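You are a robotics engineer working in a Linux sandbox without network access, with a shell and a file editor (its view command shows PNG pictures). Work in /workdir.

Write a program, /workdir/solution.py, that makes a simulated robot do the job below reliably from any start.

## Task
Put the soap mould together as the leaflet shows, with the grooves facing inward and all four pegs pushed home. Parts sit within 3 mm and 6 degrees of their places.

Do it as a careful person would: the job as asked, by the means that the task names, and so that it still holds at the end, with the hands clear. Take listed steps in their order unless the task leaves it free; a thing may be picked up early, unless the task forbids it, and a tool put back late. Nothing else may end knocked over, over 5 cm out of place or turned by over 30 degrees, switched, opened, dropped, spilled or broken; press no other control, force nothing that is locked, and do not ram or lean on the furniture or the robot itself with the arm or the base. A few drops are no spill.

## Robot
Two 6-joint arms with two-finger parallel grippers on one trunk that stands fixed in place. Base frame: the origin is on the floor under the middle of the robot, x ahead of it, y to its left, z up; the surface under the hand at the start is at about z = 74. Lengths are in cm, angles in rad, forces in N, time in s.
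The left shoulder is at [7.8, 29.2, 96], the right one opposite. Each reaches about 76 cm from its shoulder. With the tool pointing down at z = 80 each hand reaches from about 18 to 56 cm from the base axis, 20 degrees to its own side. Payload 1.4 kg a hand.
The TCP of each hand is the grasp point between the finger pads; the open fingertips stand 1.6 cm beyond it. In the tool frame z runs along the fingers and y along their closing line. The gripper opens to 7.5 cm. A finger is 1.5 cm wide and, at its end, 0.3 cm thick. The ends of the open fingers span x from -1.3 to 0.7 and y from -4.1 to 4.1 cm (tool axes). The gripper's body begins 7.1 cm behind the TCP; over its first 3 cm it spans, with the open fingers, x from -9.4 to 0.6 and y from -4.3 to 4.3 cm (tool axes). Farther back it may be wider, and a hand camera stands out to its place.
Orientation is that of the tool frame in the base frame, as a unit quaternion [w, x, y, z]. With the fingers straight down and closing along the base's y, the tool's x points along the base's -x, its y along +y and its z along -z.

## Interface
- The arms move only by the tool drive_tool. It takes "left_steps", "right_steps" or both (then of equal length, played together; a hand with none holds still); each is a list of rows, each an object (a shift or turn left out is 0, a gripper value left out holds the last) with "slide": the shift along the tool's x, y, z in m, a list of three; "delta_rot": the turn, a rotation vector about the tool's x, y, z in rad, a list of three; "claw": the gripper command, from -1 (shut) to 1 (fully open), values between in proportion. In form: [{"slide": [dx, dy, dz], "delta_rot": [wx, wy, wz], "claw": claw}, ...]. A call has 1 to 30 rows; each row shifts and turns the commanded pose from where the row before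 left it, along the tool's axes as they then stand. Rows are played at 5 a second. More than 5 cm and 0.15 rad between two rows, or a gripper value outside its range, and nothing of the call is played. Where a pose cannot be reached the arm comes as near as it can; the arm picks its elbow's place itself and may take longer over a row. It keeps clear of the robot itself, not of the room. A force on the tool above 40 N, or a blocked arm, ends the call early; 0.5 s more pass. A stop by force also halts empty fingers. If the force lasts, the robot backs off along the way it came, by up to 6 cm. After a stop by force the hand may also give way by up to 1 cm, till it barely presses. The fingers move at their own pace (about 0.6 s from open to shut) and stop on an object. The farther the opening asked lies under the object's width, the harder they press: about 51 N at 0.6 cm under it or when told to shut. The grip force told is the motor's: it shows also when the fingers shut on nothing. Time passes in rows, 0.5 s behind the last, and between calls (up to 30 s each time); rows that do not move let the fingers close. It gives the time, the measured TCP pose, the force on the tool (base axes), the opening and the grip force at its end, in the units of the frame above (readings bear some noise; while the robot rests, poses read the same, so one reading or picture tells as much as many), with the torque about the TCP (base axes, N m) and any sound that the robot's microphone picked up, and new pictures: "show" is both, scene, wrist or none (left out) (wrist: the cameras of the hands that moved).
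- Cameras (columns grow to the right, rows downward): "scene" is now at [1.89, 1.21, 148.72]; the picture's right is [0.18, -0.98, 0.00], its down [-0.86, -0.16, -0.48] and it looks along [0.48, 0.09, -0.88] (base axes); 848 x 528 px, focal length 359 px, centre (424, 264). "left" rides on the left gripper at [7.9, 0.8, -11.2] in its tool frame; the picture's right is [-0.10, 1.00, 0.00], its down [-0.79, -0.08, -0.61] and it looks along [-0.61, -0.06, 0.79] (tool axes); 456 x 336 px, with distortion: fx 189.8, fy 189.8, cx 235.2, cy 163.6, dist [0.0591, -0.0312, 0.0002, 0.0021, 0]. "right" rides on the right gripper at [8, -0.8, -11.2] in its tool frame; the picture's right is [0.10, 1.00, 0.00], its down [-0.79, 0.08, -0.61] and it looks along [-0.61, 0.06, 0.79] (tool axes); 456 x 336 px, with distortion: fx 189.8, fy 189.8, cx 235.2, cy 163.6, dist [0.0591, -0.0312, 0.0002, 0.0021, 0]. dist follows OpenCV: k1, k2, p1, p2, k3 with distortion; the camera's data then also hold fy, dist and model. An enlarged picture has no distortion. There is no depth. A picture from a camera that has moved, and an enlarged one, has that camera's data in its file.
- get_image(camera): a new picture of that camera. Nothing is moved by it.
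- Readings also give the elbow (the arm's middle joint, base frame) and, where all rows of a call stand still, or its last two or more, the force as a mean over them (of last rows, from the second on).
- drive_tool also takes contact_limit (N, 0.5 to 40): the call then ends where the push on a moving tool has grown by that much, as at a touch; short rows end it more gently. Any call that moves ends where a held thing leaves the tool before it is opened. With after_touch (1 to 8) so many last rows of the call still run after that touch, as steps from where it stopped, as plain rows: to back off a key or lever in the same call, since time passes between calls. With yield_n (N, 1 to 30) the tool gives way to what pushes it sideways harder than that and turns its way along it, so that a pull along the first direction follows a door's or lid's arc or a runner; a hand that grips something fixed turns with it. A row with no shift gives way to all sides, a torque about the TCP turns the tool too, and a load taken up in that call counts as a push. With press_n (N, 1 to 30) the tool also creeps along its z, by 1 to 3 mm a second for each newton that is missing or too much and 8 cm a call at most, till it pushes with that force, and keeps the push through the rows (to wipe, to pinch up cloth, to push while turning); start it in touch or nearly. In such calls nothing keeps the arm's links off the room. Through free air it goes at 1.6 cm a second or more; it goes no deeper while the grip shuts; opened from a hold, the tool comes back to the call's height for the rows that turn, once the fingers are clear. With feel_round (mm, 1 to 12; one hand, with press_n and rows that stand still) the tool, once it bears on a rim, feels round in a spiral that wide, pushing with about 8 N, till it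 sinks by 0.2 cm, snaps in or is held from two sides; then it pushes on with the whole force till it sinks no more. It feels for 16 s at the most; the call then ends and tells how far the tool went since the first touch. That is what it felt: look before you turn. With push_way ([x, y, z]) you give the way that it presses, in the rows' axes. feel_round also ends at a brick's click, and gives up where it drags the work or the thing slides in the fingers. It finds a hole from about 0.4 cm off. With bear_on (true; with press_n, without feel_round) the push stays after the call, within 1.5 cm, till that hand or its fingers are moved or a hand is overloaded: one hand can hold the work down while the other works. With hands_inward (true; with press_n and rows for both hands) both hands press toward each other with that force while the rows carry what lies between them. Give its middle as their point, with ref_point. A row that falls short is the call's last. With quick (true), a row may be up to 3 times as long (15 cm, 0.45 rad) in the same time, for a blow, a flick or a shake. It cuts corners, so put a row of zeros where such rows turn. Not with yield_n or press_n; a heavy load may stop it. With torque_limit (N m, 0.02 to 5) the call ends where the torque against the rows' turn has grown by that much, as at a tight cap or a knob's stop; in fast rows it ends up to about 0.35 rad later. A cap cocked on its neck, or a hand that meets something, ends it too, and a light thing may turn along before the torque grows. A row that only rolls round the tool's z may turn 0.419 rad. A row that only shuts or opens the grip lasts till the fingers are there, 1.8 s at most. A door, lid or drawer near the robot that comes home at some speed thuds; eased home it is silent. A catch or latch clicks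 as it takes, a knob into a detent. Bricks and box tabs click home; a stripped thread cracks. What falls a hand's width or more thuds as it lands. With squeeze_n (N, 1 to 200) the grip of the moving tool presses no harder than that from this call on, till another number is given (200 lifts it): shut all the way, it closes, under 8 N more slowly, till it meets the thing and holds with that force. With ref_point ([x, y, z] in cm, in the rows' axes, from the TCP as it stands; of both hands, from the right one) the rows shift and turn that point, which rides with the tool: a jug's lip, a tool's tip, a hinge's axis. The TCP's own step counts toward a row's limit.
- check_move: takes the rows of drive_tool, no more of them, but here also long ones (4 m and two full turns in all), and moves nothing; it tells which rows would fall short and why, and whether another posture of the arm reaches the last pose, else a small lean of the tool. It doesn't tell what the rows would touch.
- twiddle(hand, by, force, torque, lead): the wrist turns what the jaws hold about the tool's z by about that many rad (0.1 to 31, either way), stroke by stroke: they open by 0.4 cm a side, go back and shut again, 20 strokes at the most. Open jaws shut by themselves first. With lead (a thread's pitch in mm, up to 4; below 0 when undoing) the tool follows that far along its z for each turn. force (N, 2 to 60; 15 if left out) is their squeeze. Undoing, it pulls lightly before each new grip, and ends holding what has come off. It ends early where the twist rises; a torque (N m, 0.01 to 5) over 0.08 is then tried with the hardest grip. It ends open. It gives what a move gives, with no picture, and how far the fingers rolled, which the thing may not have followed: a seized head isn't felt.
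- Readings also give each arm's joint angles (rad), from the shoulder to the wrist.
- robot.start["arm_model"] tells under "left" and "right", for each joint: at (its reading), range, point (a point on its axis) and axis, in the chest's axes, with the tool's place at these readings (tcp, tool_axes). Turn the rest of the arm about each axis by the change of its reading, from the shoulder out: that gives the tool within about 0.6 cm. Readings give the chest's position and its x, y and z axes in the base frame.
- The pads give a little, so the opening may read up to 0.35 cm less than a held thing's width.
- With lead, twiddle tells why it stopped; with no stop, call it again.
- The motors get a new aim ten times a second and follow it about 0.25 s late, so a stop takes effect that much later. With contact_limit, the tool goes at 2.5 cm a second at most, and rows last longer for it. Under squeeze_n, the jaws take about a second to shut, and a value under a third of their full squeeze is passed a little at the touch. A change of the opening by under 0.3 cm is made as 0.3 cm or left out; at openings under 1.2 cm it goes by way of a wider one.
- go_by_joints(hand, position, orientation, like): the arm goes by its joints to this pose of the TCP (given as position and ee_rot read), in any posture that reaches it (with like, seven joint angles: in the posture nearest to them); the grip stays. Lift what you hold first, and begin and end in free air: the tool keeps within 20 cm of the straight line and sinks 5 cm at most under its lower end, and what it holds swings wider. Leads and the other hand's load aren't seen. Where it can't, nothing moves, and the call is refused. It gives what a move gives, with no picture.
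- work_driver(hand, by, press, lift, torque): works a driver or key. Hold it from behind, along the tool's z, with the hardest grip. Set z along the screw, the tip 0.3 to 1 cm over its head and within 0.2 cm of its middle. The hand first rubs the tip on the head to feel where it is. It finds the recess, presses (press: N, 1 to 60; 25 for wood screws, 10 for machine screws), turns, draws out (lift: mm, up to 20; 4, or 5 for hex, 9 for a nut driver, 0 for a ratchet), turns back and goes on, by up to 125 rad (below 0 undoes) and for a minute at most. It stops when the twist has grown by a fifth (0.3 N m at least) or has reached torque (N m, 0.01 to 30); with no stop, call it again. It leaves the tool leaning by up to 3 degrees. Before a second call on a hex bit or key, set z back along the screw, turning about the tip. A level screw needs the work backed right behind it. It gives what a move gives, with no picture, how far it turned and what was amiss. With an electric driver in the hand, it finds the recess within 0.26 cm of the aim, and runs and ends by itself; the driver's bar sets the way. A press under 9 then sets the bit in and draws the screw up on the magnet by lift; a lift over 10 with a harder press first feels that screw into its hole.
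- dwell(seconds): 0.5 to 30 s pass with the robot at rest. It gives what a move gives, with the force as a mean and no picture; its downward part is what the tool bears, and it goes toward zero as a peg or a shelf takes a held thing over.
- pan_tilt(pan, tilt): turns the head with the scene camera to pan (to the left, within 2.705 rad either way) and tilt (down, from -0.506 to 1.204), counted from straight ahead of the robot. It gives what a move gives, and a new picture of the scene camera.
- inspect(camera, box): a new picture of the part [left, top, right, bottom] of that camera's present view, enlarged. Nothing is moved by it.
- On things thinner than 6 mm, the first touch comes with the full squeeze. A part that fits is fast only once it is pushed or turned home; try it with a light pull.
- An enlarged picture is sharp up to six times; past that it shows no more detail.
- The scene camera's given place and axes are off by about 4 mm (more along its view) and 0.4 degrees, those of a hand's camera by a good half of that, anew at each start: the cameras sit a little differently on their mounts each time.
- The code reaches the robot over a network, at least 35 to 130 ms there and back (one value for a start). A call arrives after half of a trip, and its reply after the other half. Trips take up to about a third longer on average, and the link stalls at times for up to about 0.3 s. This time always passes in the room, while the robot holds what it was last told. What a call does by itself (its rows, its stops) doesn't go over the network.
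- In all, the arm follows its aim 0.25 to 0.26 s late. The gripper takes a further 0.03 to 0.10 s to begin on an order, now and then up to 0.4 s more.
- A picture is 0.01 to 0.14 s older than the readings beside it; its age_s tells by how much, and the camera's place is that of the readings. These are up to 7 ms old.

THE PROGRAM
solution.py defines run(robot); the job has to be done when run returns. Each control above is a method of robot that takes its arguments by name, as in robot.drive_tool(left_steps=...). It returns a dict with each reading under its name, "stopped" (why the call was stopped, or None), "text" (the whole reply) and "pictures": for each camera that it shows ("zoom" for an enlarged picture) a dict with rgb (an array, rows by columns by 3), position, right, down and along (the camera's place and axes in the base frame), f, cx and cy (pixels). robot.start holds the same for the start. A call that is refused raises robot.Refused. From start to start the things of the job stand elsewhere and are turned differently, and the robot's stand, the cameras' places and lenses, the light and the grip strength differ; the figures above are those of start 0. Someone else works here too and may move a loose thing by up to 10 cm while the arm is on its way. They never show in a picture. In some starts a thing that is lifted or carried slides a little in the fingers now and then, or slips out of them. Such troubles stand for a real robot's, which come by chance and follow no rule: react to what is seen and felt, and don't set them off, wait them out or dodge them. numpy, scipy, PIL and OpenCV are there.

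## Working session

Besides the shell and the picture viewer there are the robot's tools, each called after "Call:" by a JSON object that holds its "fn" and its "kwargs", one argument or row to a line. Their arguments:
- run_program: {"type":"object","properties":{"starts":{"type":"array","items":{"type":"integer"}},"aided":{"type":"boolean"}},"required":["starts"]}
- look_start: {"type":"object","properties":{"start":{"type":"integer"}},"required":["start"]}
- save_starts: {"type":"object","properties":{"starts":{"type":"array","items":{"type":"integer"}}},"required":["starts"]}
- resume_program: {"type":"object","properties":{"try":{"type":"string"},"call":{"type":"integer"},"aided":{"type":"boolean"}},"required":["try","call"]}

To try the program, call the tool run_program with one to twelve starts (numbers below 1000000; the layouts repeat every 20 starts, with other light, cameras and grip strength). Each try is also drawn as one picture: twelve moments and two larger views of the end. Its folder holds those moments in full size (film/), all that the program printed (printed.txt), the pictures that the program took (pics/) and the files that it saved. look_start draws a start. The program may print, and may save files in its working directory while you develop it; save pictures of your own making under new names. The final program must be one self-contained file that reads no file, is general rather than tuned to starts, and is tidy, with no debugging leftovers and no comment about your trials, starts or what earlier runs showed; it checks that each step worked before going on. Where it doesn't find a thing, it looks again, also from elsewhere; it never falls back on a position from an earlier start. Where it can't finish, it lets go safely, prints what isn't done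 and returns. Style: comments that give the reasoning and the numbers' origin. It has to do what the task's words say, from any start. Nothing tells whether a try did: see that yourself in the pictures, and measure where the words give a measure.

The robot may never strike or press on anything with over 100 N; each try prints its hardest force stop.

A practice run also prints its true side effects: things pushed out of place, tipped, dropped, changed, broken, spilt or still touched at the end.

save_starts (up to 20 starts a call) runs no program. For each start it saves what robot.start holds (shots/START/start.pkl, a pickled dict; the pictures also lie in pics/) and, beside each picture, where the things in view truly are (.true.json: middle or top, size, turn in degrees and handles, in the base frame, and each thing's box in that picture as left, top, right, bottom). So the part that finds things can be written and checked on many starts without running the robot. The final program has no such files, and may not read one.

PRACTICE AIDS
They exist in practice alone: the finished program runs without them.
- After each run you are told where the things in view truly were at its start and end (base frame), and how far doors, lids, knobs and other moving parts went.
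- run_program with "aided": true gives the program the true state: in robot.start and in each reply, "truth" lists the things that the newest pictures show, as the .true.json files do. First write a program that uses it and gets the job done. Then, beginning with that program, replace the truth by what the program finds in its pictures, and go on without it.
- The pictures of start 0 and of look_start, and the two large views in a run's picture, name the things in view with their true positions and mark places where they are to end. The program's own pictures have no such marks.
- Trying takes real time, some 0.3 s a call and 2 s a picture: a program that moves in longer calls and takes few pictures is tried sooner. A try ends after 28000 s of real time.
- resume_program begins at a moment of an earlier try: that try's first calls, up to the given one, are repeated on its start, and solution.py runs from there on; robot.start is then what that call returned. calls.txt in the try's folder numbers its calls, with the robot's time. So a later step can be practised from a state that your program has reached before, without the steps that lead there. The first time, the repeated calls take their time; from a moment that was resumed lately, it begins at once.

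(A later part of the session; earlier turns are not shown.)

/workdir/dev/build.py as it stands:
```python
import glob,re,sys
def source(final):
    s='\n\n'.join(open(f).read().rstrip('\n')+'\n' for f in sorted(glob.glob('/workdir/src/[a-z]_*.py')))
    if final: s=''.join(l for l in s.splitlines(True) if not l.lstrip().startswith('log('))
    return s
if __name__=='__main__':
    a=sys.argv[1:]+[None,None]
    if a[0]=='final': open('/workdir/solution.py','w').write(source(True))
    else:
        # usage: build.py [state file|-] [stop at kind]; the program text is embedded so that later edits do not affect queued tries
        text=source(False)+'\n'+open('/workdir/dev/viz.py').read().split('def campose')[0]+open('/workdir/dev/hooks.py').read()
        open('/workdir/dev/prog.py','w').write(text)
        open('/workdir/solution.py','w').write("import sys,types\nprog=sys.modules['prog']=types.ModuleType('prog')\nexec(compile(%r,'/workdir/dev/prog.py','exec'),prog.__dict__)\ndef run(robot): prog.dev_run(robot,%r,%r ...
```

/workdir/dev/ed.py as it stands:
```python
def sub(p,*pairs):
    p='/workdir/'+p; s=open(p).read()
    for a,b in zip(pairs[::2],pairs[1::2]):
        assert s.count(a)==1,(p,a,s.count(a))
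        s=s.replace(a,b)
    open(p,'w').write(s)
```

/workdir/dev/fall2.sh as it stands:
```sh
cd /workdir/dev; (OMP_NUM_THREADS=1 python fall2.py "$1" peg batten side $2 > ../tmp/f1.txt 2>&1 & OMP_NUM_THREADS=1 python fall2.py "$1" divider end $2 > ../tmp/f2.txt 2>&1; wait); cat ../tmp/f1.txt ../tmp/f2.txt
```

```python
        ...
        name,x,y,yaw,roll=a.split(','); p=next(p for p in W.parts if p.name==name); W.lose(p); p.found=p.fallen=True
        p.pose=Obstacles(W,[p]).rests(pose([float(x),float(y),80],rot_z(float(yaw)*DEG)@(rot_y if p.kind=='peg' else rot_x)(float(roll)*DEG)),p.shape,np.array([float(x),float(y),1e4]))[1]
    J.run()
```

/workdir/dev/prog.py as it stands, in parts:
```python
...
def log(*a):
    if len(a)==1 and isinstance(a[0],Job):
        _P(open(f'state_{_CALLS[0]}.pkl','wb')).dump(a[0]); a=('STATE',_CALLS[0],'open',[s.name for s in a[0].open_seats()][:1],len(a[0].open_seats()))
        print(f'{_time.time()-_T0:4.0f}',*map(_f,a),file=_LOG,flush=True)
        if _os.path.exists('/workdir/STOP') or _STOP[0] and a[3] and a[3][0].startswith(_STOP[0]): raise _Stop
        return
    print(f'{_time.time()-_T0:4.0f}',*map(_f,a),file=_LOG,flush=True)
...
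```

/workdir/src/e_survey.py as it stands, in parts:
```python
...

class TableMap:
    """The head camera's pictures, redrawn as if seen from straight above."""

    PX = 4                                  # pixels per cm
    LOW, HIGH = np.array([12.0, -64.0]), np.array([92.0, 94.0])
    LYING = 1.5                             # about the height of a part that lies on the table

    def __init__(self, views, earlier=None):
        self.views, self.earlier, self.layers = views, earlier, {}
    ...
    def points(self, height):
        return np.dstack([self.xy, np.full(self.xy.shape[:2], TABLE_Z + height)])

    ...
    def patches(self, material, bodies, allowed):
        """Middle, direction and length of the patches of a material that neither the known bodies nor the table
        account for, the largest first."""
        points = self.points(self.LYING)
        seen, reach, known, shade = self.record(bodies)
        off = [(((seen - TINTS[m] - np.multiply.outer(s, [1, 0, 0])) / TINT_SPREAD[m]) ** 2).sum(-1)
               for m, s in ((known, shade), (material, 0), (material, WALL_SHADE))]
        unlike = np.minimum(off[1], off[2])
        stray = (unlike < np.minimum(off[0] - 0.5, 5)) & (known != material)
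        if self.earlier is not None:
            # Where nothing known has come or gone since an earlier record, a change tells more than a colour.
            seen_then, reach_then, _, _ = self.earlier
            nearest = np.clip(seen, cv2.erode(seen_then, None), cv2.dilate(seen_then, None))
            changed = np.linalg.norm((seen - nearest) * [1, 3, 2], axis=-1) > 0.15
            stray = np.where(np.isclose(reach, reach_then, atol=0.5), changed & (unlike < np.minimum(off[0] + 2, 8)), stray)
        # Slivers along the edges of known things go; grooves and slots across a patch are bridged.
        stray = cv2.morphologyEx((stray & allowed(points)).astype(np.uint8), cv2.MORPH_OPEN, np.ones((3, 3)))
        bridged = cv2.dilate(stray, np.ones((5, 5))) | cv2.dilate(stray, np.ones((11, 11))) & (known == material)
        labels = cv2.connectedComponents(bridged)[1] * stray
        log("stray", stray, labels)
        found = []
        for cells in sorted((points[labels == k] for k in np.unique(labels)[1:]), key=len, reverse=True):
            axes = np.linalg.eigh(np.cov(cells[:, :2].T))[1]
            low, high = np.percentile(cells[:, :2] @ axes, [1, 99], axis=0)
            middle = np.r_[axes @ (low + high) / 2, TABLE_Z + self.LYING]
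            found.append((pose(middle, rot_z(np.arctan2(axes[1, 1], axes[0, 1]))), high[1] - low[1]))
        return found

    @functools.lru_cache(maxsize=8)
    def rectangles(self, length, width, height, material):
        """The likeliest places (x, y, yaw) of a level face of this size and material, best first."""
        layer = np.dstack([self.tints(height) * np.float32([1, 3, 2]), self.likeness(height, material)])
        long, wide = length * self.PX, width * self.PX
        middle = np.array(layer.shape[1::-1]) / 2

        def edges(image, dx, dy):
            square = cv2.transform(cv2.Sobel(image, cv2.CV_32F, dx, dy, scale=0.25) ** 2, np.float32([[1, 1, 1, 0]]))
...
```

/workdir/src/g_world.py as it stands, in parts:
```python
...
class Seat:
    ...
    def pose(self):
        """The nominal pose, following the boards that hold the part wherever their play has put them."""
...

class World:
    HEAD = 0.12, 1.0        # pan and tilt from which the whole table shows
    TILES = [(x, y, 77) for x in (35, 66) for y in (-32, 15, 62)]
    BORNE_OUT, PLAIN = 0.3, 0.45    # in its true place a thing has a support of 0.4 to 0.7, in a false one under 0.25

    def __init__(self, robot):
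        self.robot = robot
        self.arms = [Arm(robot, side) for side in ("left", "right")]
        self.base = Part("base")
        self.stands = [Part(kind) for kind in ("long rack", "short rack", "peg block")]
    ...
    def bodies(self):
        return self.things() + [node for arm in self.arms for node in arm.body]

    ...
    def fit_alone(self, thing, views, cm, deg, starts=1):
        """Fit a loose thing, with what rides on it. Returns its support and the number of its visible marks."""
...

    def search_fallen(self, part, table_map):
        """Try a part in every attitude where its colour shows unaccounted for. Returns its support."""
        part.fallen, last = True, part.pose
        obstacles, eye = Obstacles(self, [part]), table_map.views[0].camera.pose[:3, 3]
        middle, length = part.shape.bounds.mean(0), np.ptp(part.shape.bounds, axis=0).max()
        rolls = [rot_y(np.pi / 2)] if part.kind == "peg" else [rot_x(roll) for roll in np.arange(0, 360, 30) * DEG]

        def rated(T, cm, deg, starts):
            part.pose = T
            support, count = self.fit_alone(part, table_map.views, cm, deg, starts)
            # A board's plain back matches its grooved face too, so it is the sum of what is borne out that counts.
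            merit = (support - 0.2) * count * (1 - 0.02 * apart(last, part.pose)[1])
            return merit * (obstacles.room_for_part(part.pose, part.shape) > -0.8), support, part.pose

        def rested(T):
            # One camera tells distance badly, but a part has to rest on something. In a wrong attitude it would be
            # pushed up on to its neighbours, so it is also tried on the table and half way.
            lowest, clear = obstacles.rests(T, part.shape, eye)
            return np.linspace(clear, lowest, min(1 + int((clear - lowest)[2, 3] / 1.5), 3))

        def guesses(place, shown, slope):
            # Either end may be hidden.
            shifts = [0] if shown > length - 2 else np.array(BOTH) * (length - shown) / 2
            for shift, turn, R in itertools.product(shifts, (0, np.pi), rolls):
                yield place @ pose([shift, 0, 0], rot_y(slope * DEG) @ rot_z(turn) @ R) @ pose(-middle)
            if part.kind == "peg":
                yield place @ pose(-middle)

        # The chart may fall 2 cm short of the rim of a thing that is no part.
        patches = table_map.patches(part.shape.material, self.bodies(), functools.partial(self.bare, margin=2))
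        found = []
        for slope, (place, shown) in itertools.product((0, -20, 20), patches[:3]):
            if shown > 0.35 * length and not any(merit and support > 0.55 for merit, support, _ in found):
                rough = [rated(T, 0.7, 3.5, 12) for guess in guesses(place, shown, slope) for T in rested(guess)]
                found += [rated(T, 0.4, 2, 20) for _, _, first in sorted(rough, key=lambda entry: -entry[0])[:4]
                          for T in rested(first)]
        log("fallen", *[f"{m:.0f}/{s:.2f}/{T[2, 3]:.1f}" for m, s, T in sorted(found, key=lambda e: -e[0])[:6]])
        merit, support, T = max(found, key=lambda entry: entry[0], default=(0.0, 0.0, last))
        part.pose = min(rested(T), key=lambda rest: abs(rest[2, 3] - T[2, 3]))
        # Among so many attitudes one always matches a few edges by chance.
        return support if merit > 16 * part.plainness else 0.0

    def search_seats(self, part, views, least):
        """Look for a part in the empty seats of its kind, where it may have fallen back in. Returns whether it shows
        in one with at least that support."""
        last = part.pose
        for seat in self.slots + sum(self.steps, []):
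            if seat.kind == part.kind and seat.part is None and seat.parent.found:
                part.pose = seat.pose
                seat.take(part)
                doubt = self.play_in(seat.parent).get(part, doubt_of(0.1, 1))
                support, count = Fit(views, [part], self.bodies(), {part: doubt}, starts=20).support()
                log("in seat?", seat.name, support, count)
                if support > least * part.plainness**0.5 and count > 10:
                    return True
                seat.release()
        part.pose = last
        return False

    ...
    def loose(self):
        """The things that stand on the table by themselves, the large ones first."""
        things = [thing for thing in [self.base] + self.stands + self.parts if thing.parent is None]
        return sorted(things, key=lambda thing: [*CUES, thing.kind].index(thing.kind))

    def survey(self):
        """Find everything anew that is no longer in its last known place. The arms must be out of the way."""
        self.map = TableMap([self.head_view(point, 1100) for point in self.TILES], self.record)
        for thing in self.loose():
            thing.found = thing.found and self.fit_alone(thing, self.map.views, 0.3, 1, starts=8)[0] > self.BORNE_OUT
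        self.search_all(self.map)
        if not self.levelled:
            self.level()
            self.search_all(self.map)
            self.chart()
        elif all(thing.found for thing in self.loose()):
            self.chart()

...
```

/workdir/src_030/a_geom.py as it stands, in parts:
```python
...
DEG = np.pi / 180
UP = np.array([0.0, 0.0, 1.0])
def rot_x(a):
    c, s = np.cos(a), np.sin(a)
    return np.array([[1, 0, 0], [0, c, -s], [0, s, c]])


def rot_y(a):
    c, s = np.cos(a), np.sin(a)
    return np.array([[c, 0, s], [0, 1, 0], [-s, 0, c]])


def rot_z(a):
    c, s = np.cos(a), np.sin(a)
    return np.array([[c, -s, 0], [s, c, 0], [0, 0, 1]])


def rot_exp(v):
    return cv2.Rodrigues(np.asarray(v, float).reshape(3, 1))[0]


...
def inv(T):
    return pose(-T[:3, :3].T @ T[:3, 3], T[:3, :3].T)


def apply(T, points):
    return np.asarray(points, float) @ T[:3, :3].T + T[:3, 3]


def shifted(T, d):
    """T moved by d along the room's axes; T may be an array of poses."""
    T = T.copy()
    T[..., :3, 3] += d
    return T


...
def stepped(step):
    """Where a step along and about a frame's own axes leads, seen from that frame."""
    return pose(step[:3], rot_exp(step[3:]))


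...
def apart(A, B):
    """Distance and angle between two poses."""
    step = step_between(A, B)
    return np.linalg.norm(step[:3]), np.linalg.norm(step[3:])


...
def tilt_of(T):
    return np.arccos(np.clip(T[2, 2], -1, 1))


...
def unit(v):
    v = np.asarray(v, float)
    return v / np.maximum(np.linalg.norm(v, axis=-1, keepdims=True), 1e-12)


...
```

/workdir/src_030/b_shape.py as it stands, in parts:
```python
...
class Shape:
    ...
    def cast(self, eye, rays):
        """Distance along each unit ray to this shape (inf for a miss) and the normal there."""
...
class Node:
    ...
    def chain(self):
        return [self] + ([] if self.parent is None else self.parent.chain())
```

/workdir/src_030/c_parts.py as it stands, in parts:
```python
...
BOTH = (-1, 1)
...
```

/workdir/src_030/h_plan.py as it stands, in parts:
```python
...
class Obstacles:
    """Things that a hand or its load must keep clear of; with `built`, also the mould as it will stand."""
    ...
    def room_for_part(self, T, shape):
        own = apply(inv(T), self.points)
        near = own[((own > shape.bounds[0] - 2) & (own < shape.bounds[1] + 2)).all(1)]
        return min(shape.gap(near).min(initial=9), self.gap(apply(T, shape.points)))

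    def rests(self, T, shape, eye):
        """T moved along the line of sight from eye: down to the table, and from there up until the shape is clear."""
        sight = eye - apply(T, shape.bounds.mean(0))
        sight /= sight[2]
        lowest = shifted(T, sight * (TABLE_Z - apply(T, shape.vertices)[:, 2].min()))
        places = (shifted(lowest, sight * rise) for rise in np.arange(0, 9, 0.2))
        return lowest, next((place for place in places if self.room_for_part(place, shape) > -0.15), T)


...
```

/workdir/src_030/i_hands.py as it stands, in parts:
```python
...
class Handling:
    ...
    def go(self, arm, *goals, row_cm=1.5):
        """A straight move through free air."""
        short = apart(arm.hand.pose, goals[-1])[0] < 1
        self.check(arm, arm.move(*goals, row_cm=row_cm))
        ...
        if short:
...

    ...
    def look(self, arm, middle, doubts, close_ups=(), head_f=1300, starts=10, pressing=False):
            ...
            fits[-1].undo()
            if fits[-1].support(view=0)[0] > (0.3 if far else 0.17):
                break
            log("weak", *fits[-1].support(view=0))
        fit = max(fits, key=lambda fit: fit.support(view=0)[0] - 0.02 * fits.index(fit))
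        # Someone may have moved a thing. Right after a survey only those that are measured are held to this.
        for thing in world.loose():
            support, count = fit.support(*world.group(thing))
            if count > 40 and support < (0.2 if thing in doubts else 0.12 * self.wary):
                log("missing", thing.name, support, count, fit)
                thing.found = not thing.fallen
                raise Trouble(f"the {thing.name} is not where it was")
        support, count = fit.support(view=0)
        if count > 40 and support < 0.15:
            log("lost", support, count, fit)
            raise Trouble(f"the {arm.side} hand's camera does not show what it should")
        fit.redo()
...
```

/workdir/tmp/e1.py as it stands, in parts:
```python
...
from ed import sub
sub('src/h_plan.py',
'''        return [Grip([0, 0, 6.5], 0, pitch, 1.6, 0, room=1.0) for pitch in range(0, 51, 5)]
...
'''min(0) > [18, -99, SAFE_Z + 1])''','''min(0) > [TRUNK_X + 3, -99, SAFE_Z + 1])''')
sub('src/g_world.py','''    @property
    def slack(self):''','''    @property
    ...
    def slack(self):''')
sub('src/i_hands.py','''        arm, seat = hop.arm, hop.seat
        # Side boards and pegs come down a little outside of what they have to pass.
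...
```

```bash
cd /workdir/dev; cat > e.py <<'E'
from ed import sub
s=open('/workdir/src/e_survey.py').read()
a=s.index('        found = []\n        for cells'); b=s.index('    @functools.lru_cache(maxsize=8)')
s=s[:a]+'''        # A part in front of its own kind may or may not have been noticed, so such cells are left out.
        telling = (stray > 0) | (known != material)
        eye, sizes = self.views[0].camera.pose[:3, 3], np.bincount(labels.ravel())
        return [Patch(eye, points[telling], reach[telling], labels[telling], k)
                for k in np.argsort(-sizes)[1:4] if sizes[k]]

'''+s[b:]
s=s.replace('''        """Middle, direction and length of the patches of a material that neither the known bodies nor the table
        account for, the largest first."""''','''        """The largest patches of a material that neither the known bodies nor the table account for."""''')
s=s.replace('''class TableMap:''','''class Patch:
    """The cells of a map that bear one label. `place` lies in their middle, with x along their `length`."""

    def __init__(self, eye, points, reach, labels, label):
        cells = points[labels == label]
        axes = np.linalg.eigh(np.cov(cells[:, :2].T))[1]
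        low, high = np.percentile(cells[:, :2] @ axes, [1, 99], axis=0)
        self.place = pose([*axes @ (low + high) / 2, cells[0, 2]], rot_z(np.arctan2(axes[1, 1], axes[0, 1])))
        self.length = high[1] - low[1]
        near = np.linalg.norm(points - self.place[:3, 3], axis=1) < 5 + 1.5 * self.length
        self.eye, self.rays, self.reach = eye, unit(points[near] - eye), reach[near]
        self.own, self.stray = labels[near] == label, labels[near] > 0

    def explained_by(self, part):
        """How well the patch and what would show of the part cover each other (0 to 1)."""
        T = part.pose
        shows = part.shape.cast(apply(inv(T), self.eye), self.rays @ T[:3, :3])[0] < self.reach + 0.3
        return (shows & self.stray).sum() / (shows | self.own).sum()


class TableMap:''')
open('/workdir/src/e_survey.py','w').write(s)
s=open('/workdir/src/g_world.py').read()
a=s.index('    def search_fallen('); b=s.index('    def search_seats(')
s=s[:a]+'''    def search_fallen(self, part, table_map):
        """Try a part in every attitude where its colour shows unaccounted for. Returns its support."""
        part.fallen, last, obstacles = True, part.pose, Obstacles(self, [part])
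        middle, length = part.shape.bounds.mean(0), np.ptp(part.shape.bounds, axis=0).max()
        rolls = [rot_y(np.pi / 2)] if part.kind == "peg" else [rot_x(roll) for roll in np.arange(0, 360, 30) * DEG]

        def guesses(patch, slope):
            # Either end may be hidden.
            shifts = [0] if patch.length > length - 2 else np.array(BOTH) * (length - patch.length) / 2
            for shift, turn, R in itertools.product(shifts, (0, np.pi), rolls):
                yield patch.place @ pose([shift, 0, 0], rot_y(slope * DEG) @ rot_z(turn) @ R) @ pose(-middle)
            if part.kind == "peg":
                yield patch.place @ pose(-middle)

        def fitted(patch, poses, cm, deg, starts):
            matches = []
            # One camera tells distance badly, but a part has to rest on something.
            for T in itertools.chain(*(obstacles.rests(T, part.shape, patch.eye) for T in poses)):
                part.pose = T
                if patch.explained_by(part) > 0.25:
                    support, count = self.fit_alone(part, table_map.views, cm, deg, starts)
                    share = patch.explained_by(part) * (obstacles.room_for_part(part.pose, part.shape) > -0.8)
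                    # A board's plain back matches its grooved face too, so the sum of what is borne out counts.
                    merit = (support - 0.15) * count * share * (1 - 0.02 * apart(last, part.pose)[1])
                    matches.append(Match(merit, support, share, part.pose))
            return sorted(matches, key=lambda match: -match.merit)

        # The chart may fall 2 cm short of the rim of a thing that is no part.
        patches = table_map.patches(part.shape.material, self.bodies(), functools.partial(self.bare, margin=2))
        best = Match(0.0, 0.0, 0.0, last)
        for slope, patch in itertools.product((0, -20, 20), patches):
            if patch.length > 0.35 * length and best.support * best.share < self.PLAIN:
                rough = fitted(patch, guesses(patch, slope), 0.7, 3.5, 12)
                fine = fitted(patch, [match.pose for match in rough[:5]], 0.4, 2, 20)
                log("fallen", slope, *[f"{m.merit:.0f}/{m.support:.2f}/{m.share:.2f}/{apply(m.pose, middle)[2]:.1f}/{tilt_of(m.pose) / DEG:.0f}" for m in fine[:4]])
                best = max([best] + fine, key=lambda match: match.merit * (match.share > 0.45))
        part.pose = min(obstacles.rests(best.pose, part.shape, table_map.views[0].camera.pose[:3, 3]),
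                        key=lambda rest: abs(rest - best.pose)[2, 3])
        # Against a ground of its own hue a part has faint edges, but its outline still tells.
        return max(best.support, 0.55 * best.share)

'''+s[b:]
s=s.replace('''class World:
''','''Match = collections.namedtuple("Match", "merit support share pose")


class World:
''')
open('/workdir/src/g_world.py','w').write(s)
sub('src/g_world.py','''        elif all(thing.found for thing in self.loose()):''','''        elif all(thing.found and not thing.fallen for thing in self.loose()):''')
sub('src/h_plan.py','''        """T moved along the line of sight from eye: down to the table, and from there up until the shape is clear."""''','''        """T moved along the line of sight from eye: down to the table, and up to wherever the shape comes clear."""''',
'''        places = (shifted(lowest, sight * rise) for rise in np.arange(0, 9, 0.2))
        return lowest, next((place for place in places if self.room_for_part(place, shape) > -0.15), T)''',
'''        places = np.array([shifted(lowest, sight * rise) for rise in np.arange(0, 9.5, 0.25)])
        clear = np.array([self.room_for_part(place, shape) > -0.1 for place in places])
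        return places[np.r_[not clear[1:5].any() or clear[0], clear[1:] & ~clear[:-1]]]''')
sub('dev/ghost.py',"1e4]))[1]","1e4]))[-1]")
E
python e.py; bash fall2.sh '029*' -v | grep -vE "in seat|search (batten|end|side|long|short|peg block)" | cut -c1-150 | grep -E "^ .*fallen|^2" | awk '/^ /{if(n<2)print; n++; next}{print; n=0}'
```

```text
2000 293 peg 1 NOT    [30.8  1.5 88.8] tilt 0 err -1.0  2s
   6 fallen 0 24/0.93/0.87/80.4/1 23/0.93/0.86/80.4/1 18/0.72/0.93/77.3/89 18/0.76/0.91/77.2/93
2000 429 peg 1 found  [ 59.5 -22.9  80.5] tilt 1 err 0.6  3s
  10 fallen 0 28/0.65/0.56/74.6/88 18/0.52/0.63/74.9/91 14/0.41/0.66/74.8/91 14/0.41/0.66/74.8/91
  11 fallen -20 22/0.61/0.50/75.3/73 20/0.59/0.64/75.7/107 18/0.57/0.66/75.9/110 16/0.44/0.60/77.5/111
2001 380 peg 4 found  [ 24.5 -11.3  74.7] tilt 88 err 0.5  4s
  15 fallen 0 46/0.99/0.83/74.7/90 46/0.99/0.83/74.8/90 46/0.99/0.83/74.8/90 42/0.91/0.81/75.9/90
2004 245 peg 4 found  [46.3  1.5 74.8] tilt 90 err 0.6  3s
  18 fallen 0 7/0.50/0.67/79.4/0 6/0.49/0.67/79.4/0 6/0.49/0.67/79.4/0 6/0.49/0.66/78.9/0
  19 fallen 0 47/0.98/0.82/74.8/91 47/1.00/0.82/74.7/90 47/1.00/0.82/74.7/90 41/0.90/0.80/76.3/90
2004 330 peg 1 found  [46.3  1.5 74.8] tilt 91 err 0.7  6s
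  25 fallen 0 77/0.97/0.91/74.8/86 12/0.45/0.55/74.9/92
2005 367 peg 3 found  [60.1 -9.7 74.7] tilt 86 err 0.4  2s
  28 fallen 0 42/1.10/0.94/74.7/89 20/0.60/0.67/74.7/90
2005 395 peg 3 found  [ 30.8 -14.2  74.8] tilt 89 err 0.5  2s
  31 fallen 0 29/1.06/0.93/74.8/88 5/0.42/0.53/74.8/91
2006 319 peg 1 found  [ 65.4 -25.3  74.7] tilt 88 err -1.0  2s
  34 fallen 0 2/0.30/0.51/76.7/90 2/0.30/0.51/76.5/90 1/0.22/0.38/81.5/90 1/0.22/0.38/81.4/90
  34 fallen -20 3/0.31/0.58/77.4/68 2/0.29/0.52/77.2/71 2/0.25/0.43/80.3/68 1/0.21/0.46/81.0/69
2006 505 peg 3 found  [37.8 10.3 77.4] tilt 68 err 1.2 ([38.6, 9.9, 76.5], -46.0, 86) 3s
  38 fallen 0 87/1.09/0.88/74.7/86 37/0.68/0.78/77.6/5 13/0.45/0.58/75.0/94
2007 341 peg 3 found  [ 55.5 -16.9  74.7] tilt 86 err 0.6  2s
  41 fallen 0 32/0.76/0.71/76.2/92 32/0.73/0.70/76.1/91 32/0.73/0.70/76.1/91 26/0.58/0.62/79.3/91
2007 498 peg 4 found  [28.3 -9.4 76.2] tilt 92 err 0.6  2s
  44 fallen 0 56/1.06/0.91/74.7/86 28/0.69/0.76/77.5/16 10/0.38/0.61/74.7/91
2008 431 peg 3 found  [ 60.5 -18.5  74.7] tilt 86 err 0.4  2s
2009 190 side board 2 found  [43.5 35.8 76.5] tilt 0 err 0.5  3s
  51 fallen 0 4/0.28/0.53/76.5/88 2/0.26/0.51/76.6/90 1/0.23/0.36/79.5/1 1/0.23/0.36/79.5/1
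  52 fallen -20 3/0.26/0.44/77.2/70 1/0.24/0.47/77.7/110 1/0.30/0.36/75.9/110 1/0.29/0.37/76.0/110
2009 365 peg 1 NOT    [46.6 18.7 88.8] tilt 0 err -1.0  3s
  55 fallen 0 4/0.28/0.51/76.4/88 2/0.25/0.51/76.6/90 1/0.20/0.40/78.9/4 1/0.20/0.40/78.9/4
  56 fallen 0 111/1.13/0.94/74.7/86 39/0.65/0.75/77.5/15 23/0.50/0.60/75.1/96
2009 392 peg 2 NOT    [ 53.2 -12.2  89.5] tilt 1 err -1.0  5s
  61 fallen 0 54/0.90/0.45/74.6/86 20/0.64/0.38/77.4/5 8/0.38/0.34/74.7/89
  61 fallen 0 6/0.33/0.54/76.5/87 2/0.24/0.51/76.6/90 1/0.22/0.36/79.4/1 1/0.22/0.36/79.4/1
2009 428 peg 3 found  [41.6 17.8 76.5] tilt 87 err -1.0  8s
  70 fallen 0 6/0.33/0.54/76.5/87 3/0.27/0.51/76.6/91 1/0.21/0.35/79.5/9 0/0.19/0.31/77.7/10
  70 fallen 0 37/0.96/0.93/74.7/87 6/0.35/0.66/74.8/90
2009 735 peg 1 found  [ 34.2 -41.5  74.7] tilt 87 err 0.6  4s
   9 fallen 0 66/0.51/0.95/74.8/90 63/0.50/0.95/75.0/90 62/0.64/0.96/74.8/90 48/0.68/0.96/74.7/90
2002 123 end board 2 found  [ 64.7 -37.   74.9] tilt 90 err 0.8  8s
  14 fallen 0 48/0.54/0.84/83.2/180 47/0.54/0.84/83.2/180 47/0.53/0.84/83.3/180 40/0.56/0.85/83.2/0
2005 713 short divider 1 found  [38.3 19.4 83.3] tilt 180 err 0.4  5s
  20 fallen 0 50/0.54/0.85/83.2/180 50/0.54/0.85/83.2/180 49/0.54/0.85/83.2/180 43/0.62/0.87/83.2/0
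  23 fallen 0 27/0.45/0.59/83.2/175 20/0.38/0.50/83.1/169 17/0.41/0.52/83.3/176 17/0.41/0.52/83.3/176
2005 807 short divider 2 found  [43.3  8.1 83.5] tilt 175 err 0.8  13s
  36 fallen 0 152/0.65/0.96/82.0/68 152/0.65/0.96/82.0/68 152/0.65/0.96/82.0/68 124/0.59/0.96/81.8/57
2007 722 long divider 2 found  [41.9 18.3 82.2] tilt 68 err 0.6  7s
  42 fallen 0 45/0.51/0.86/79.2/10 44/0.54/0.86/77.6/9 42/0.51/0.86/79.2/10 41/0.54/0.87/77.6/9
  44 fallen 0 38/0.75/0.89/76.9/180 22/0.52/0.55/78.5/177 22/0.48/0.64/78.7/179 22/0.48/0.63/78.6/179
2007 882 short divider 1 found  [ 43.5 -27.9  78.2] tilt 167 err 0.5  9s
  52 fallen 0 38/0.37/0.90/83.3/177 29/0.32/0.94/83.3/177 29/0.36/0.72/83.3/177 28/0.35/0.71/83.2/177
  53 fallen 0 17/0.33/0.91/83.2/178 17/0.33/0.91/83.2/178 9/0.28/0.88/83.0/2 9/0.28/0.88/83.0/2
2008 896 short divider 4 found  [39.2  8.9 83.3] tilt 177 err 13.6 ([39.8, -4.5, 80.9], -92.0, 22) 26s
```

```bash
cd /workdir/dev; cat > e.py <<'E'
from ed import sub
sub('src/e_survey.py','''        stray = (unlike < np.minimum(off[0] - 0.5, 5)) & (known != material)
''','''        stray = unlike < np.minimum(off[0] - 0.5, 5)
''','''        # Slivers along the edges of known things go; grooves and slots across a patch are bridged.
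        stray = cv2.morphologyEx((stray & allowed(points)).astype(np.uint8), cv2.MORPH_OPEN, np.ones((3, 3)))
        bridged = cv2.dilate(stray, np.ones((5, 5))) | cv2.dilate(stray, np.ones((11, 11))) & (known == material)
''','''        # A part does not show against its own kind; such cells are bridged, as are grooves and slots across a patch.
        # Slivers along the edges of known things go.
        telling = known != material
        stray = cv2.morphologyEx((stray & telling & allowed(points)).astype(np.uint8), cv2.MORPH_OPEN, np.ones((3, 3)))
        bridged = cv2.dilate(stray, np.ones((5, 5))) | cv2.dilate(stray, np.ones((13, 13))) & ~telling
''','''        # A part in front of its own kind may or may not have been noticed, so such cells are left out.
        telling = (stray > 0) | (known != material)
''','')
sub('src/g_world.py','''np.arange(0, 360, 30) * DEG]

        def guesses''','''np.arange(-120, 121, 30) * DEG]

        def guesses''','0.55 * best.share)','0.65 * best.share)')
E
python e.py; bash fall2.sh '029*'
```

```text
2000 293 peg 1 NOT   0.00  [30.8  1.5 88.8] tilt 0 err -1.0  1s
2000 429 peg 1 found 0.93  [ 59.5 -22.9  80.5] tilt 1 err 0.6  3s
2001 380 peg 4 found 0.65  [ 24.5 -11.3  74.7] tilt 88 err 0.5  3s
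2004 245 peg 4 found 0.99  [46.3  1.5 74.8] tilt 90 err 0.6  3s
2004 330 peg 1 found 0.98  [46.3  1.5 74.8] tilt 91 err 0.7  6s
2005 367 peg 3 found 0.97  [60.1 -9.7 74.7] tilt 86 err 0.4  2s
2005 395 peg 3 found 1.10  [ 30.8 -14.2  74.8] tilt 89 err 0.5  2s
2006 319 peg 1 found 1.06  [ 65.4 -25.3  74.7] tilt 88 err -1.0  2s
2006 505 peg 3 found 0.38  [37.8 10.3 77.4] tilt 68 err 1.2 ([38.6, 9.9, 76.5], -46.0, 86) 3s
2007 341 peg 3 found 1.09  [ 55.5 -16.9  74.7] tilt 86 err 0.6  2s
2007 498 peg 4 found 0.76  [28.3 -9.4 76.2] tilt 92 err 0.6  2s
2008 431 peg 3 found 1.06  [ 60.5 -18.5  74.7] tilt 86 err 0.4  2s
2009 190 side board 2 found 0.53  [43.5 35.8 76.5] tilt 0 err 0.5  3s
2009 365 peg 1 found 0.35  [41.6 17.3 76.5] tilt 88 err -1.0  3s
2009 392 peg 2 found 0.33  [41.7 17.3 76.5] tilt 88 err -1.0  4s
2009 428 peg 3 found 0.35  [41.6 17.8 76.5] tilt 87 err -1.0  7s
2009 735 peg 1 found 0.96  [ 34.2 -41.5  74.7] tilt 87 err 0.6  4s
2002 123 end board 2 found 0.62  [ 64.7 -37.   74.9] tilt 90 err 0.8  7s
2005 713 short divider 1 found 1.00 short divider at (-7, 0) [39.4 20.9 78.2] tilt 2 err 5.2 ([38.5, 19.8, 83.3], -86.0, 0) 10s
2005 807 short divider 2 found 0.47  [42.5  8.3 85.9] tilt 22 err 2.6 ([42.8, 8.7, 83.3], -87.0, 0) 23s
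2007 722 long divider 2 found 0.65  [41.9 18.3 82.2] tilt 68 err 0.6  5s
2007 882 short divider 1 found 0.58  [ 43.6 -27.9  78.2] tilt 13 err 0.5  5s
2008 896 short divider 4 found 0.55  [36.5 -4.7 85.8] tilt 21 err 5.9 ([39.8, -4.5, 80.9], -92.0, 22) 7s
```

```bash
cd /workdir/dev; python fall2.py '029*' 713 807 896 -v | grep -vE "search (batten|end|side|long|peg block)" | cut -c1-150
```

```text
   4 fallen 0 11/0.31/0.55/83.7/1 11/0.29/0.56/83.9/3 10/0.28/0.68/83.0/28 9/0.28/0.26/82.4/106
   7 fallen -20 19/0.33/0.69/85.3/18 18/0.33/0.69/85.3/18 17/0.34/0.70/84.6/24 10/0.29/0.59/79.2/17
   9 fallen 20 15/0.34/0.65/84.2/19 15/0.33/0.65/83.6/19 13/0.31/0.49/85.2/17 13/0.31/0.49/84.2/17
   9 in seat? short rack at -6 0.02 127
   9 in seat? short divider at (-7, 0) 0.41 77
   9 search short divider 1 1.00 False [39.36 21.02 75.75] 3.80 2.30
2005 713 short divider 1 found short divider at (-7, 0) [39.4 20.9 78.2] tilt 2 err 5.2 ([38.5, 19.8, 83.3], -86.0, 0) 9s
  14 fallen 0 14/0.30/0.55/83.7/1 13/0.32/0.62/83.6/2 10/0.29/0.56/84.0/3 9/0.28/0.26/82.4/106
  16 fallen 0 8/0.43/0.47/78.3/5 7/0.43/0.47/78.3/5 7/0.44/0.46/78.2/5 7/0.44/0.46/78.2/5
  19 fallen -20 17/0.33/0.68/84.6/23 16/0.31/0.66/85.7/15 16/0.31/0.66/85.7/15 8/0.24/0.65/85.3/32
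  20 fallen -20 13/0.47/0.56/85.2/22 13/0.47/0.56/85.1/21 13/0.47/0.56/85.7/22 13/0.47/0.56/85.7/22
  23 fallen 20 14/0.32/0.49/85.1/17 13/0.33/0.58/84.7/18 13/0.30/0.50/85.0/18 12/0.30/0.53/82.6/17
  25 fallen 20 13/0.51/0.64/85.7/20 13/0.51/0.63/85.7/20 9/0.48/0.60/79.0/20 9/0.48/0.60/79.0/20
  25 in seat? short rack at -6 0.03 107
  25 in seat? short rack at -2 0.01 126
  25 in seat? short divider at (-7, 0) 0.41 77
  25 search short divider 1 1.00 False [39.37 21.01 75.75] 3.80 2.38
  27 fallen 0 8/0.43/0.47/78.3/5 7/0.43/0.47/78.3/5 7/0.44/0.46/78.2/5 7/0.44/0.46/78.2/5
  29 fallen -20 14/0.47/0.56/85.2/22 14/0.47/0.56/85.1/21 14/0.47/0.56/85.7/22 14/0.47/0.56/85.7/22
  31 fallen 20 14/0.51/0.63/85.7/20 13/0.51/0.64/85.7/20 10/0.48/0.60/79.0/20 9/0.48/0.60/79.0/20
  31 in seat? short rack at -6 0.03 107
  31 in seat? short rack at -2 0.01 126
  31 in seat? short divider at (-2, 0) 0.02 71
  31 in seat? short divider at (2, 0) 0.01 47
  31 in seat? short divider at (7, 0) 0.02 45
  31 search short divider 2 0.47 True [41.64 8.48 83.53] -175.00 21.63
2005 807 short divider 2 found  [42.5  8.3 85.9] tilt 22 err 2.6 ([42.8, 8.7, 83.3], -87.0, 0) 20s
  35 fallen 0 13/0.39/0.66/83.2/3 12/0.38/0.61/78.7/3 12/0.38/0.60/78.4/3 12/0.38/0.60/78.2/3
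  37 fallen -20 17/0.40/0.63/84.4/19 17/0.40/0.62/84.0/19 16/0.40/0.63/84.4/19 2/0.18/0.27/87.2/24
  39 fallen 20 37/0.50/0.84/85.5/21 35/0.50/0.84/85.5/21 25/0.53/0.87/81.1/21 24/0.53/0.87/81.1/21
  39 in seat? short rack at -6 0.04 111
  39 in seat? short rack at -2 0.01 119
  39 in seat? short rack at 2 0.01 113
  39 in seat? short rack at 6 0.01 123
  39 in seat? short divider at (-7, 0) 0.03 53
  39 search short divider 4 0.55 True [37.39 -4.74 83.50] 178.72 20.91
2008 896 short divider 4 found  [36.5 -4.7 85.8] tilt 21 err 5.9 ([39.8, -4.5, 80.9], -92.0, 22) 7s
```

```bash
cd /workdir/dev; cat > e.py <<'E'
from ed import sub
sub('src/e_survey.py','''    def explained_by(self, part):
        """How well the patch and what would show of the part cover each other (0 to 1)."""
        T = part.pose
        shows = part.shape.cast(apply(inv(T), self.eye), self.rays @ T[:3, :3])[0] < self.reach + 0.3
        return (shows & self.stray).sum() / (shows | self.own).sum()
''','''    def share(self, shape, T):
        """How well the patch and what would show of a shape cover each other (0 to 1)."""
        shows = shape.cast(apply(inv(T), self.eye), self.rays @ T[:3, :3])[0] < self.reach + 0.3
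        return (shows & self.stray).sum() / (shows | self.own).sum()

    def aligned(self, shape, T):
        """T slid along the patch, and then across it, to where the shape covers it best; an end may be hidden."""
        missing = abs(np.ptp(shape.bounds, axis=0).max() - self.length)
        for axis, most, count in (0, missing / 2 + 1, 9), (1, 0.8, 5):
            T = max((shifted(T, self.place[:3, axis] * shift) for shift in np.linspace(-most, most, count)),
                    key=functools.partial(self.share, shape))
        return T
''')
sub('src/g_world.py','''        def guesses(patch, slope):
            # Either end may be hidden.
            shifts = [0] if patch.length > length - 2 else np.array(BOTH) * (length - patch.length) / 2
            for shift, turn, R in itertools.product(shifts, (0, np.pi), rolls):
                yield patch.place @ pose([shift, 0, 0], rot_y(slope * DEG) @ rot_z(turn) @ R) @ pose(-middle)
            if part.kind == "peg":
                yield patch.place @ pose(-middle)
''','''        def guesses(patch, slope):
            attitudes = [rot_y(slope * DEG) @ rot_z(turn) @ R for turn in (0, np.pi) for R in rolls]
            return [patch.aligned(part.shape, patch.place @ pose(R=R) @ pose(-middle))
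                    for R in attitudes + [np.eye(3)] * (part.kind == "peg")]
''','''                part.pose = T
                if patch.explained_by(part) > 0.25:
''','''                if patch.share(part.shape, T) > 0.3:
                    part.pose = T
''','''                    share = patch.explained_by(part) * (obstacles.room_for_part(part.pose, part.shape) > -0.8)
''','''                    T = part.pose
                    share = patch.share(part.shape, T) * (obstacles.room_for_part(T, part.shape) > -0.8)
''','''(1 - 0.02 * apart(last, part.pose)[1])
                    matches.append(Match(merit, support, share, part.pose))''','''(1 - 0.02 * apart(last, T)[1])
                    matches.append(Match(merit * (1 if obstacles.bears(T, part.shape) else 0.5), support, share, T))''')
sub('src/h_plan.py','''    def rests(self, T, shape, eye):''','''    def bears(self, T, shape):
        """Whether a shape would stay in the pose T: it can't sink, whichever end it dips."""
        middle, across = apply(T, shape.bounds.mean(0)), unit(np.cross(UP, T[:3, 0]))
        sunk = [pose(middle - UP * 0.5, rot_exp(across * s * 0.15)) @ pose(-middle) @ T for s in BOTH]
        return all(self.room_for_part(place, shape) < 0 for place in sunk)

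    def rests(self, T, shape, eye):''')
E
python e.py;  python fall2.py '029*' 713 807 896 -v | grep -vE "search (batten|end|side|long|peg block)|in seat" | cut -c1-150
```

```text
   4 fallen 0 42/0.63/0.86/82.9/0 15/0.33/0.67/83.5/2 14/0.33/0.67/83.4/2 11/0.28/0.66/83.5/28
   4 search short divider 1 0.63 True [38.30 19.43 80.79] -176.29 0.35
2005 713 short divider 1 found  [38.3 19.4 83.3] tilt 0 err 0.4  3s
   8 fallen 0 15/0.34/0.69/83.5/2 14/0.33/0.63/83.5/1 12/0.33/0.67/80.1/2 9/0.27/0.68/83.0/28
   9 fallen 0 25/0.69/0.83/83.0/0 25/0.69/0.83/83.0/0 18/0.58/0.74/83.3/2 18/0.58/0.73/83.3/2
   9 search short divider 1 0.69 True [42.56 8.34 80.82] 3.08 0.49
  12 fallen 0 16/0.34/0.69/83.5/2 14/0.33/0.63/83.5/1 12/0.33/0.67/80.1/2 10/0.27/0.67/83.0/28
  13 fallen -20 8/0.31/0.65/85.7/15 8/0.29/0.57/78.8/16 8/0.31/0.65/85.7/16 7/0.29/0.57/78.8/16
  15 fallen 20 11/0.28/0.52/83.9/17 10/0.26/0.72/84.7/33 9/0.32/0.56/78.7/17 9/0.31/0.62/78.9/17
  15 search short divider 2 1.00 False [39.37 21.01 75.75] 3.80 2.38
2005 807 short divider 1 found  [42.5  8.3 83.3] tilt 0 err 0.4  10s
  20 fallen 0 7/0.38/0.56/78.3/3 3/0.28/0.61/83.2/3 2/0.26/0.63/83.3/2 2/0.25/0.61/83.3/2
  22 fallen -20 11/0.33/0.59/82.3/21 11/0.33/0.59/82.8/20 10/0.33/0.59/82.3/21 10/0.33/0.59/82.8/20
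  25 fallen 20 16/0.48/0.83/85.6/19 16/0.48/0.83/85.6/19 9/0.36/0.71/85.4/20 5/0.32/0.49/79.1/28
  25 search short divider 4 0.54 True [37.36 -4.77 83.29] 178.61 19.26
2008 896 short divider 4 found  [36.5 -4.7 85.6] tilt 19 err 5.8 ([39.8, -4.5, 80.9], -92.0, 22) 9s
```

```bash
cd /workdir/dev; cat > e.py <<'E'
from ed import sub
sub('src/e_survey.py','''        """T slid along the patch, and then across it, to where the shape covers it best; an end may be hidden."""
        missing = abs(np.ptp(shape.bounds, axis=0).max() - self.length)
        for axis, most, count in (0, missing / 2 + 1, 9), (1, 0.8, 5):
            T = max((shifted(T, self.place[:3, axis] * shift) for shift in np.linspace(-most, most, count)),
                    key=functools.partial(self.share, shape))
        return T
''','''        """T slid along the patch, turned and slid across it to where the shape covers it best; an end may be hidden."""
        spare = abs(np.ptp(shape.bounds, axis=0).max() - self.length) / 2 + 1
        for axis, most in (0, spare), (5, 9 * DEG), (1, 0.75), (0, spare / 4):
            moves = (stepped(np.eye(6)[axis] * amount) for amount in np.linspace(-most, most, 7))
            T = max((self.place @ move @ inv(self.place) @ T for move in moves), key=functools.partial(self.share, shape))
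        return T
''')
s=open('/workdir/src/g_world.py').read()
a=s.index('        def guesses(patch, slope):'); b=s.index('        # The chart may fall')
s=s[:a]+'''        def rested(patch, poses):
            # One camera tells distance badly, but a part has to rest on something.
            return [rest for T in poses for rest in obstacles.rests(T, shape, patch.eye)]

        def guesses(patch, slope):
            attitudes = [rot_y(slope * DEG) @ rot_z(turn) @ R for turn in (0, np.pi) for R in rolls]
            poses = [patch.place @ pose(R=R) @ pose(-middle) for R in attitudes + [np.eye(3)] * (part.kind == "peg")]
            poses = rested(patch, [patch.aligned(shape, T) for T in poses])
            return sorted((patch.aligned(shape, T) for T in poses), key=lambda T: -patch.share(shape, T))[:16]

        def fitted(patch, T, cm, deg):
            part.pose = T
            support, count = self.fit_alone(part, table_map.views, cm, deg, starts=20)
            T = part.pose
            share = patch.share(shape, T) * (obstacles.room_for_part(T, shape) > -0.8)
            # A board's plain back matches its grooved face too, so it is the sum of what is borne out that counts.
            merit = (support - 0.15) * count * share * (1 - 0.02 * apart(last, T)[1]) * (share > 0.45)
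            return Match(merit if obstacles.bears(T, shape) else merit / 2, support, share, T)

'''+s[b:]
open('/workdir/src/g_world.py','w').write(s)
sub('src/g_world.py','''        part.fallen, last, obstacles = True, part.pose, Obstacles(self, [part])
        middle, length = part.shape.bounds.mean(0), np.ptp(part.shape.bounds, axis=0).max()
''','''        part.fallen, last, shape, obstacles = True, part.pose, part.shape, Obstacles(self, [part])
        middle, length = shape.bounds.mean(0), np.ptp(shape.bounds, axis=0).max()
''','''                rough = fitted(patch, guesses(patch, slope), 0.7, 3.5, 12)
                fine = fitted(patch, [match.pose for match in rough[:5]], 0.4, 2, 20)
''','''                rough = sorted((fitted(patch, T, 0.5, 3) for T in guesses(patch, slope)), key=lambda match: -match.merit)
                fine = [fitted(patch, T, 0.3, 2) for T in rested(patch, [match.pose for match in rough[:5]])]
''','''for m in fine[:4]])''','''for m in sorted(fine, key=lambda m: -m.merit)[:4]])''',
'''key=lambda match: match.merit * (match.share > 0.45))
        part.pose = min(obstacles.rests(best.pose, part.shape, table_map.views[0].camera.pose[:3, 3]),
                        key=lambda rest: abs(rest - best.pose)[2, 3])
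''','''key=lambda match: match.merit)
        if best.merit:
            part.pose = min(rested(patches[0], [best.pose]), key=lambda rest: abs(rest - best.pose)[2, 3])
''','table_map.patches(part.shape.material,','table_map.patches(shape.material,')
E
python e.py;  python fall2.py '029*' 713 807 896 -v | grep -vE "search (batten|end|side|long|peg block)|in seat" | cut -c1-150; bash fall2.sh '029*'
```

```text
   6 fallen 0 43/0.63/0.87/83.0/0 41/0.56/0.87/83.3/0 40/0.63/0.87/83.0/0 38/0.56/0.87/83.3/0
   6 search short divider 1 0.63 True [38.31 19.44 80.76] -176.23 0.11
2005 713 short divider 1 found  [38.3 19.4 83.3] tilt 0 err 0.4  5s
  13 fallen 0 44/0.62/0.88/83.2/0 43/0.62/0.88/83.2/0 41/0.63/0.87/83.0/0 41/0.63/0.87/83.0/0
  13 search short divider 1 0.62 True [38.30 19.42 80.77] 3.81 0.16
  19 fallen 0 27/0.71/0.83/83.3/0 26/0.69/0.83/83.0/1 25/0.71/0.83/83.3/0 25/0.69/0.83/83.0/1
  19 search short divider 2 0.71 True [42.56 8.34 80.76] -176.88 0.10
2005 807 short divider 2 found  [42.6  8.3 83.3] tilt 0 err 0.4  12s
  34 fallen 0 12/0.38/0.60/78.2/3 11/0.38/0.60/78.2/3 10/0.34/0.59/78.4/3 9/0.34/0.59/78.4/3
  44 fallen -20 16/0.39/0.62/84.7/21 11/0.34/0.56/82.3/20 11/0.32/0.59/82.7/20 10/0.34/0.56/82.3/20
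  55 fallen 20 24/0.54/0.88/81.0/21 16/0.46/0.82/85.8/21 13/0.45/0.58/79.0/27 12/0.45/0.58/79.0/27
  56 search short divider 4 0.57 True [40.62 -5.12 78.76] 178.75 20.99
2008 896 short divider 4 found  [39.7 -5.1 81.1] tilt 21 err 0.6  35s
2000 293 peg 1 NOT   0.00  [30.8  1.5 88.8] tilt 0 err -1.0  2s
2000 429 peg 1 found 0.93  [ 59.5 -22.9  80.5] tilt 0 err 0.6  3s
2001 380 peg 4 found 0.47  [ 25.1 -10.8  75.9] tilt 109 err 1.7 ([24.0, -11.3, 74.7], 102.0, 86) 4s
2004 245 peg 4 found 0.99  [46.3  1.5 74.8] tilt 90 err 0.6  3s
2004 330 peg 1 found 1.00  [46.3  1.5 74.8] tilt 90 err 0.7  6s
2005 367 peg 3 found 0.97  [60.1 -9.7 74.7] tilt 86 err 0.4  2s
2005 395 peg 3 found 1.12  [ 30.8 -14.2  74.8] tilt 89 err 0.5  2s
2006 319 peg 1 found 1.05  [ 65.4 -25.3  74.7] tilt 88 err -1.0  2s
2006 505 peg 3 found 0.37  [37.8 10.2 77.3] tilt 70 err 1.2  4s
2007 341 peg 3 found 1.09  [ 55.5 -16.9  74.7] tilt 86 err 0.6  2s
2007 498 peg 4 found 0.74  [28.3 -9.4 76.1] tilt 91 err 0.6  3s
2008 431 peg 3 found 1.06  [ 60.5 -18.5  74.7] tilt 86 err 0.4  2s
2009 190 side board 2 found 0.53  [43.5 35.8 76.5] tilt 0 err 0.5  3s
2009 365 peg 1 found 0.35  [41.6 17.8 76.5] tilt 87 err -1.0  4s
2009 392 peg 2 found 0.35  [41.6 17.8 76.5] tilt 87 err -1.0  7s
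2009 428 peg 3 found 0.35  [41.6 17.8 76.5] tilt 87 err -1.0  13s
2009 735 peg 1 found 0.96  [ 34.2 -41.5  74.7] tilt 87 err 0.6  6s
2002 123 end board 2 found 0.62  [ 64.7 -37.   74.9] tilt 90 err 0.8  14s
2005 713 short divider 1 found 0.63  [38.3 19.4 83.3] tilt 0 err 0.4  5s
2005 807 short divider 2 found 0.71  [42.6  8.3 83.3] tilt 0 err 0.4  11s
2007 722 long divider 2 found 0.65  [41.9 18.3 82.2] tilt 69 err 0.6  21s
2007 882 short divider 1 found 0.55  [ 43.3 -28.1  77.6] tilt 8 err 0.8  16s
2008 896 short divider 4 found 0.57  [39.7 -5.1 81.1] tilt 21 err 0.6  33s
```

```bash
cd /workdir/dev; cat > e.py <<'E'
from ed import sub
sub('src/e_survey.py','''        telling = known != material
        stray = cv2.morphologyEx((stray & telling & allowed(points)).astype''','''        telling = (known != material) & allowed(points)
        stray = cv2.morphologyEx((stray & telling).astype''')
sub('src/i_hands.py','''(0.2 if thing in doubts else 0.12 * self.wary):''','''(0.2 if thing in doubts else 0.12 * self.wary) * thing.plainness:''')
E
python e.py;  python fall2.py '029*' 380 505; timeout 500 python ghost.py 3 "end board 1,40,-15,20,90" 2>&1 | head -8; cd ..; python dev/build.py -
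```

```text
2001 380 peg 4 found 0.66  [ 24.5 -11.3  74.7] tilt 88 err 0.5  2s
2006 505 peg 3 found 0.37  [37.8 10.2 77.3] tilt 70 err 1.2  4s
== layout 3
PULL base left 15.0 6.5
PULL batten 2 left 0 30.0 roll 0 9.0 4.8
HOP end board 2 left at 5, heading 255, pitch 30 -> a free place at (36, 15) 14.6 2
HOP end board 2 left at 0, heading 180, pitch 10 -> end board at (-13, 0) 4.0 1
HOP end board 1 right at -5, heading 90, pitch 50 -> a free place at (39, 18) 16.6 2
HOP end board 1 left at 0, heading 0, pitch 10 -> end board at (13, 0) 4.0 1
HOP side board 2 left at -2, heading 0, pitch -5 -> side board at (0, 8) 4.6 1
```

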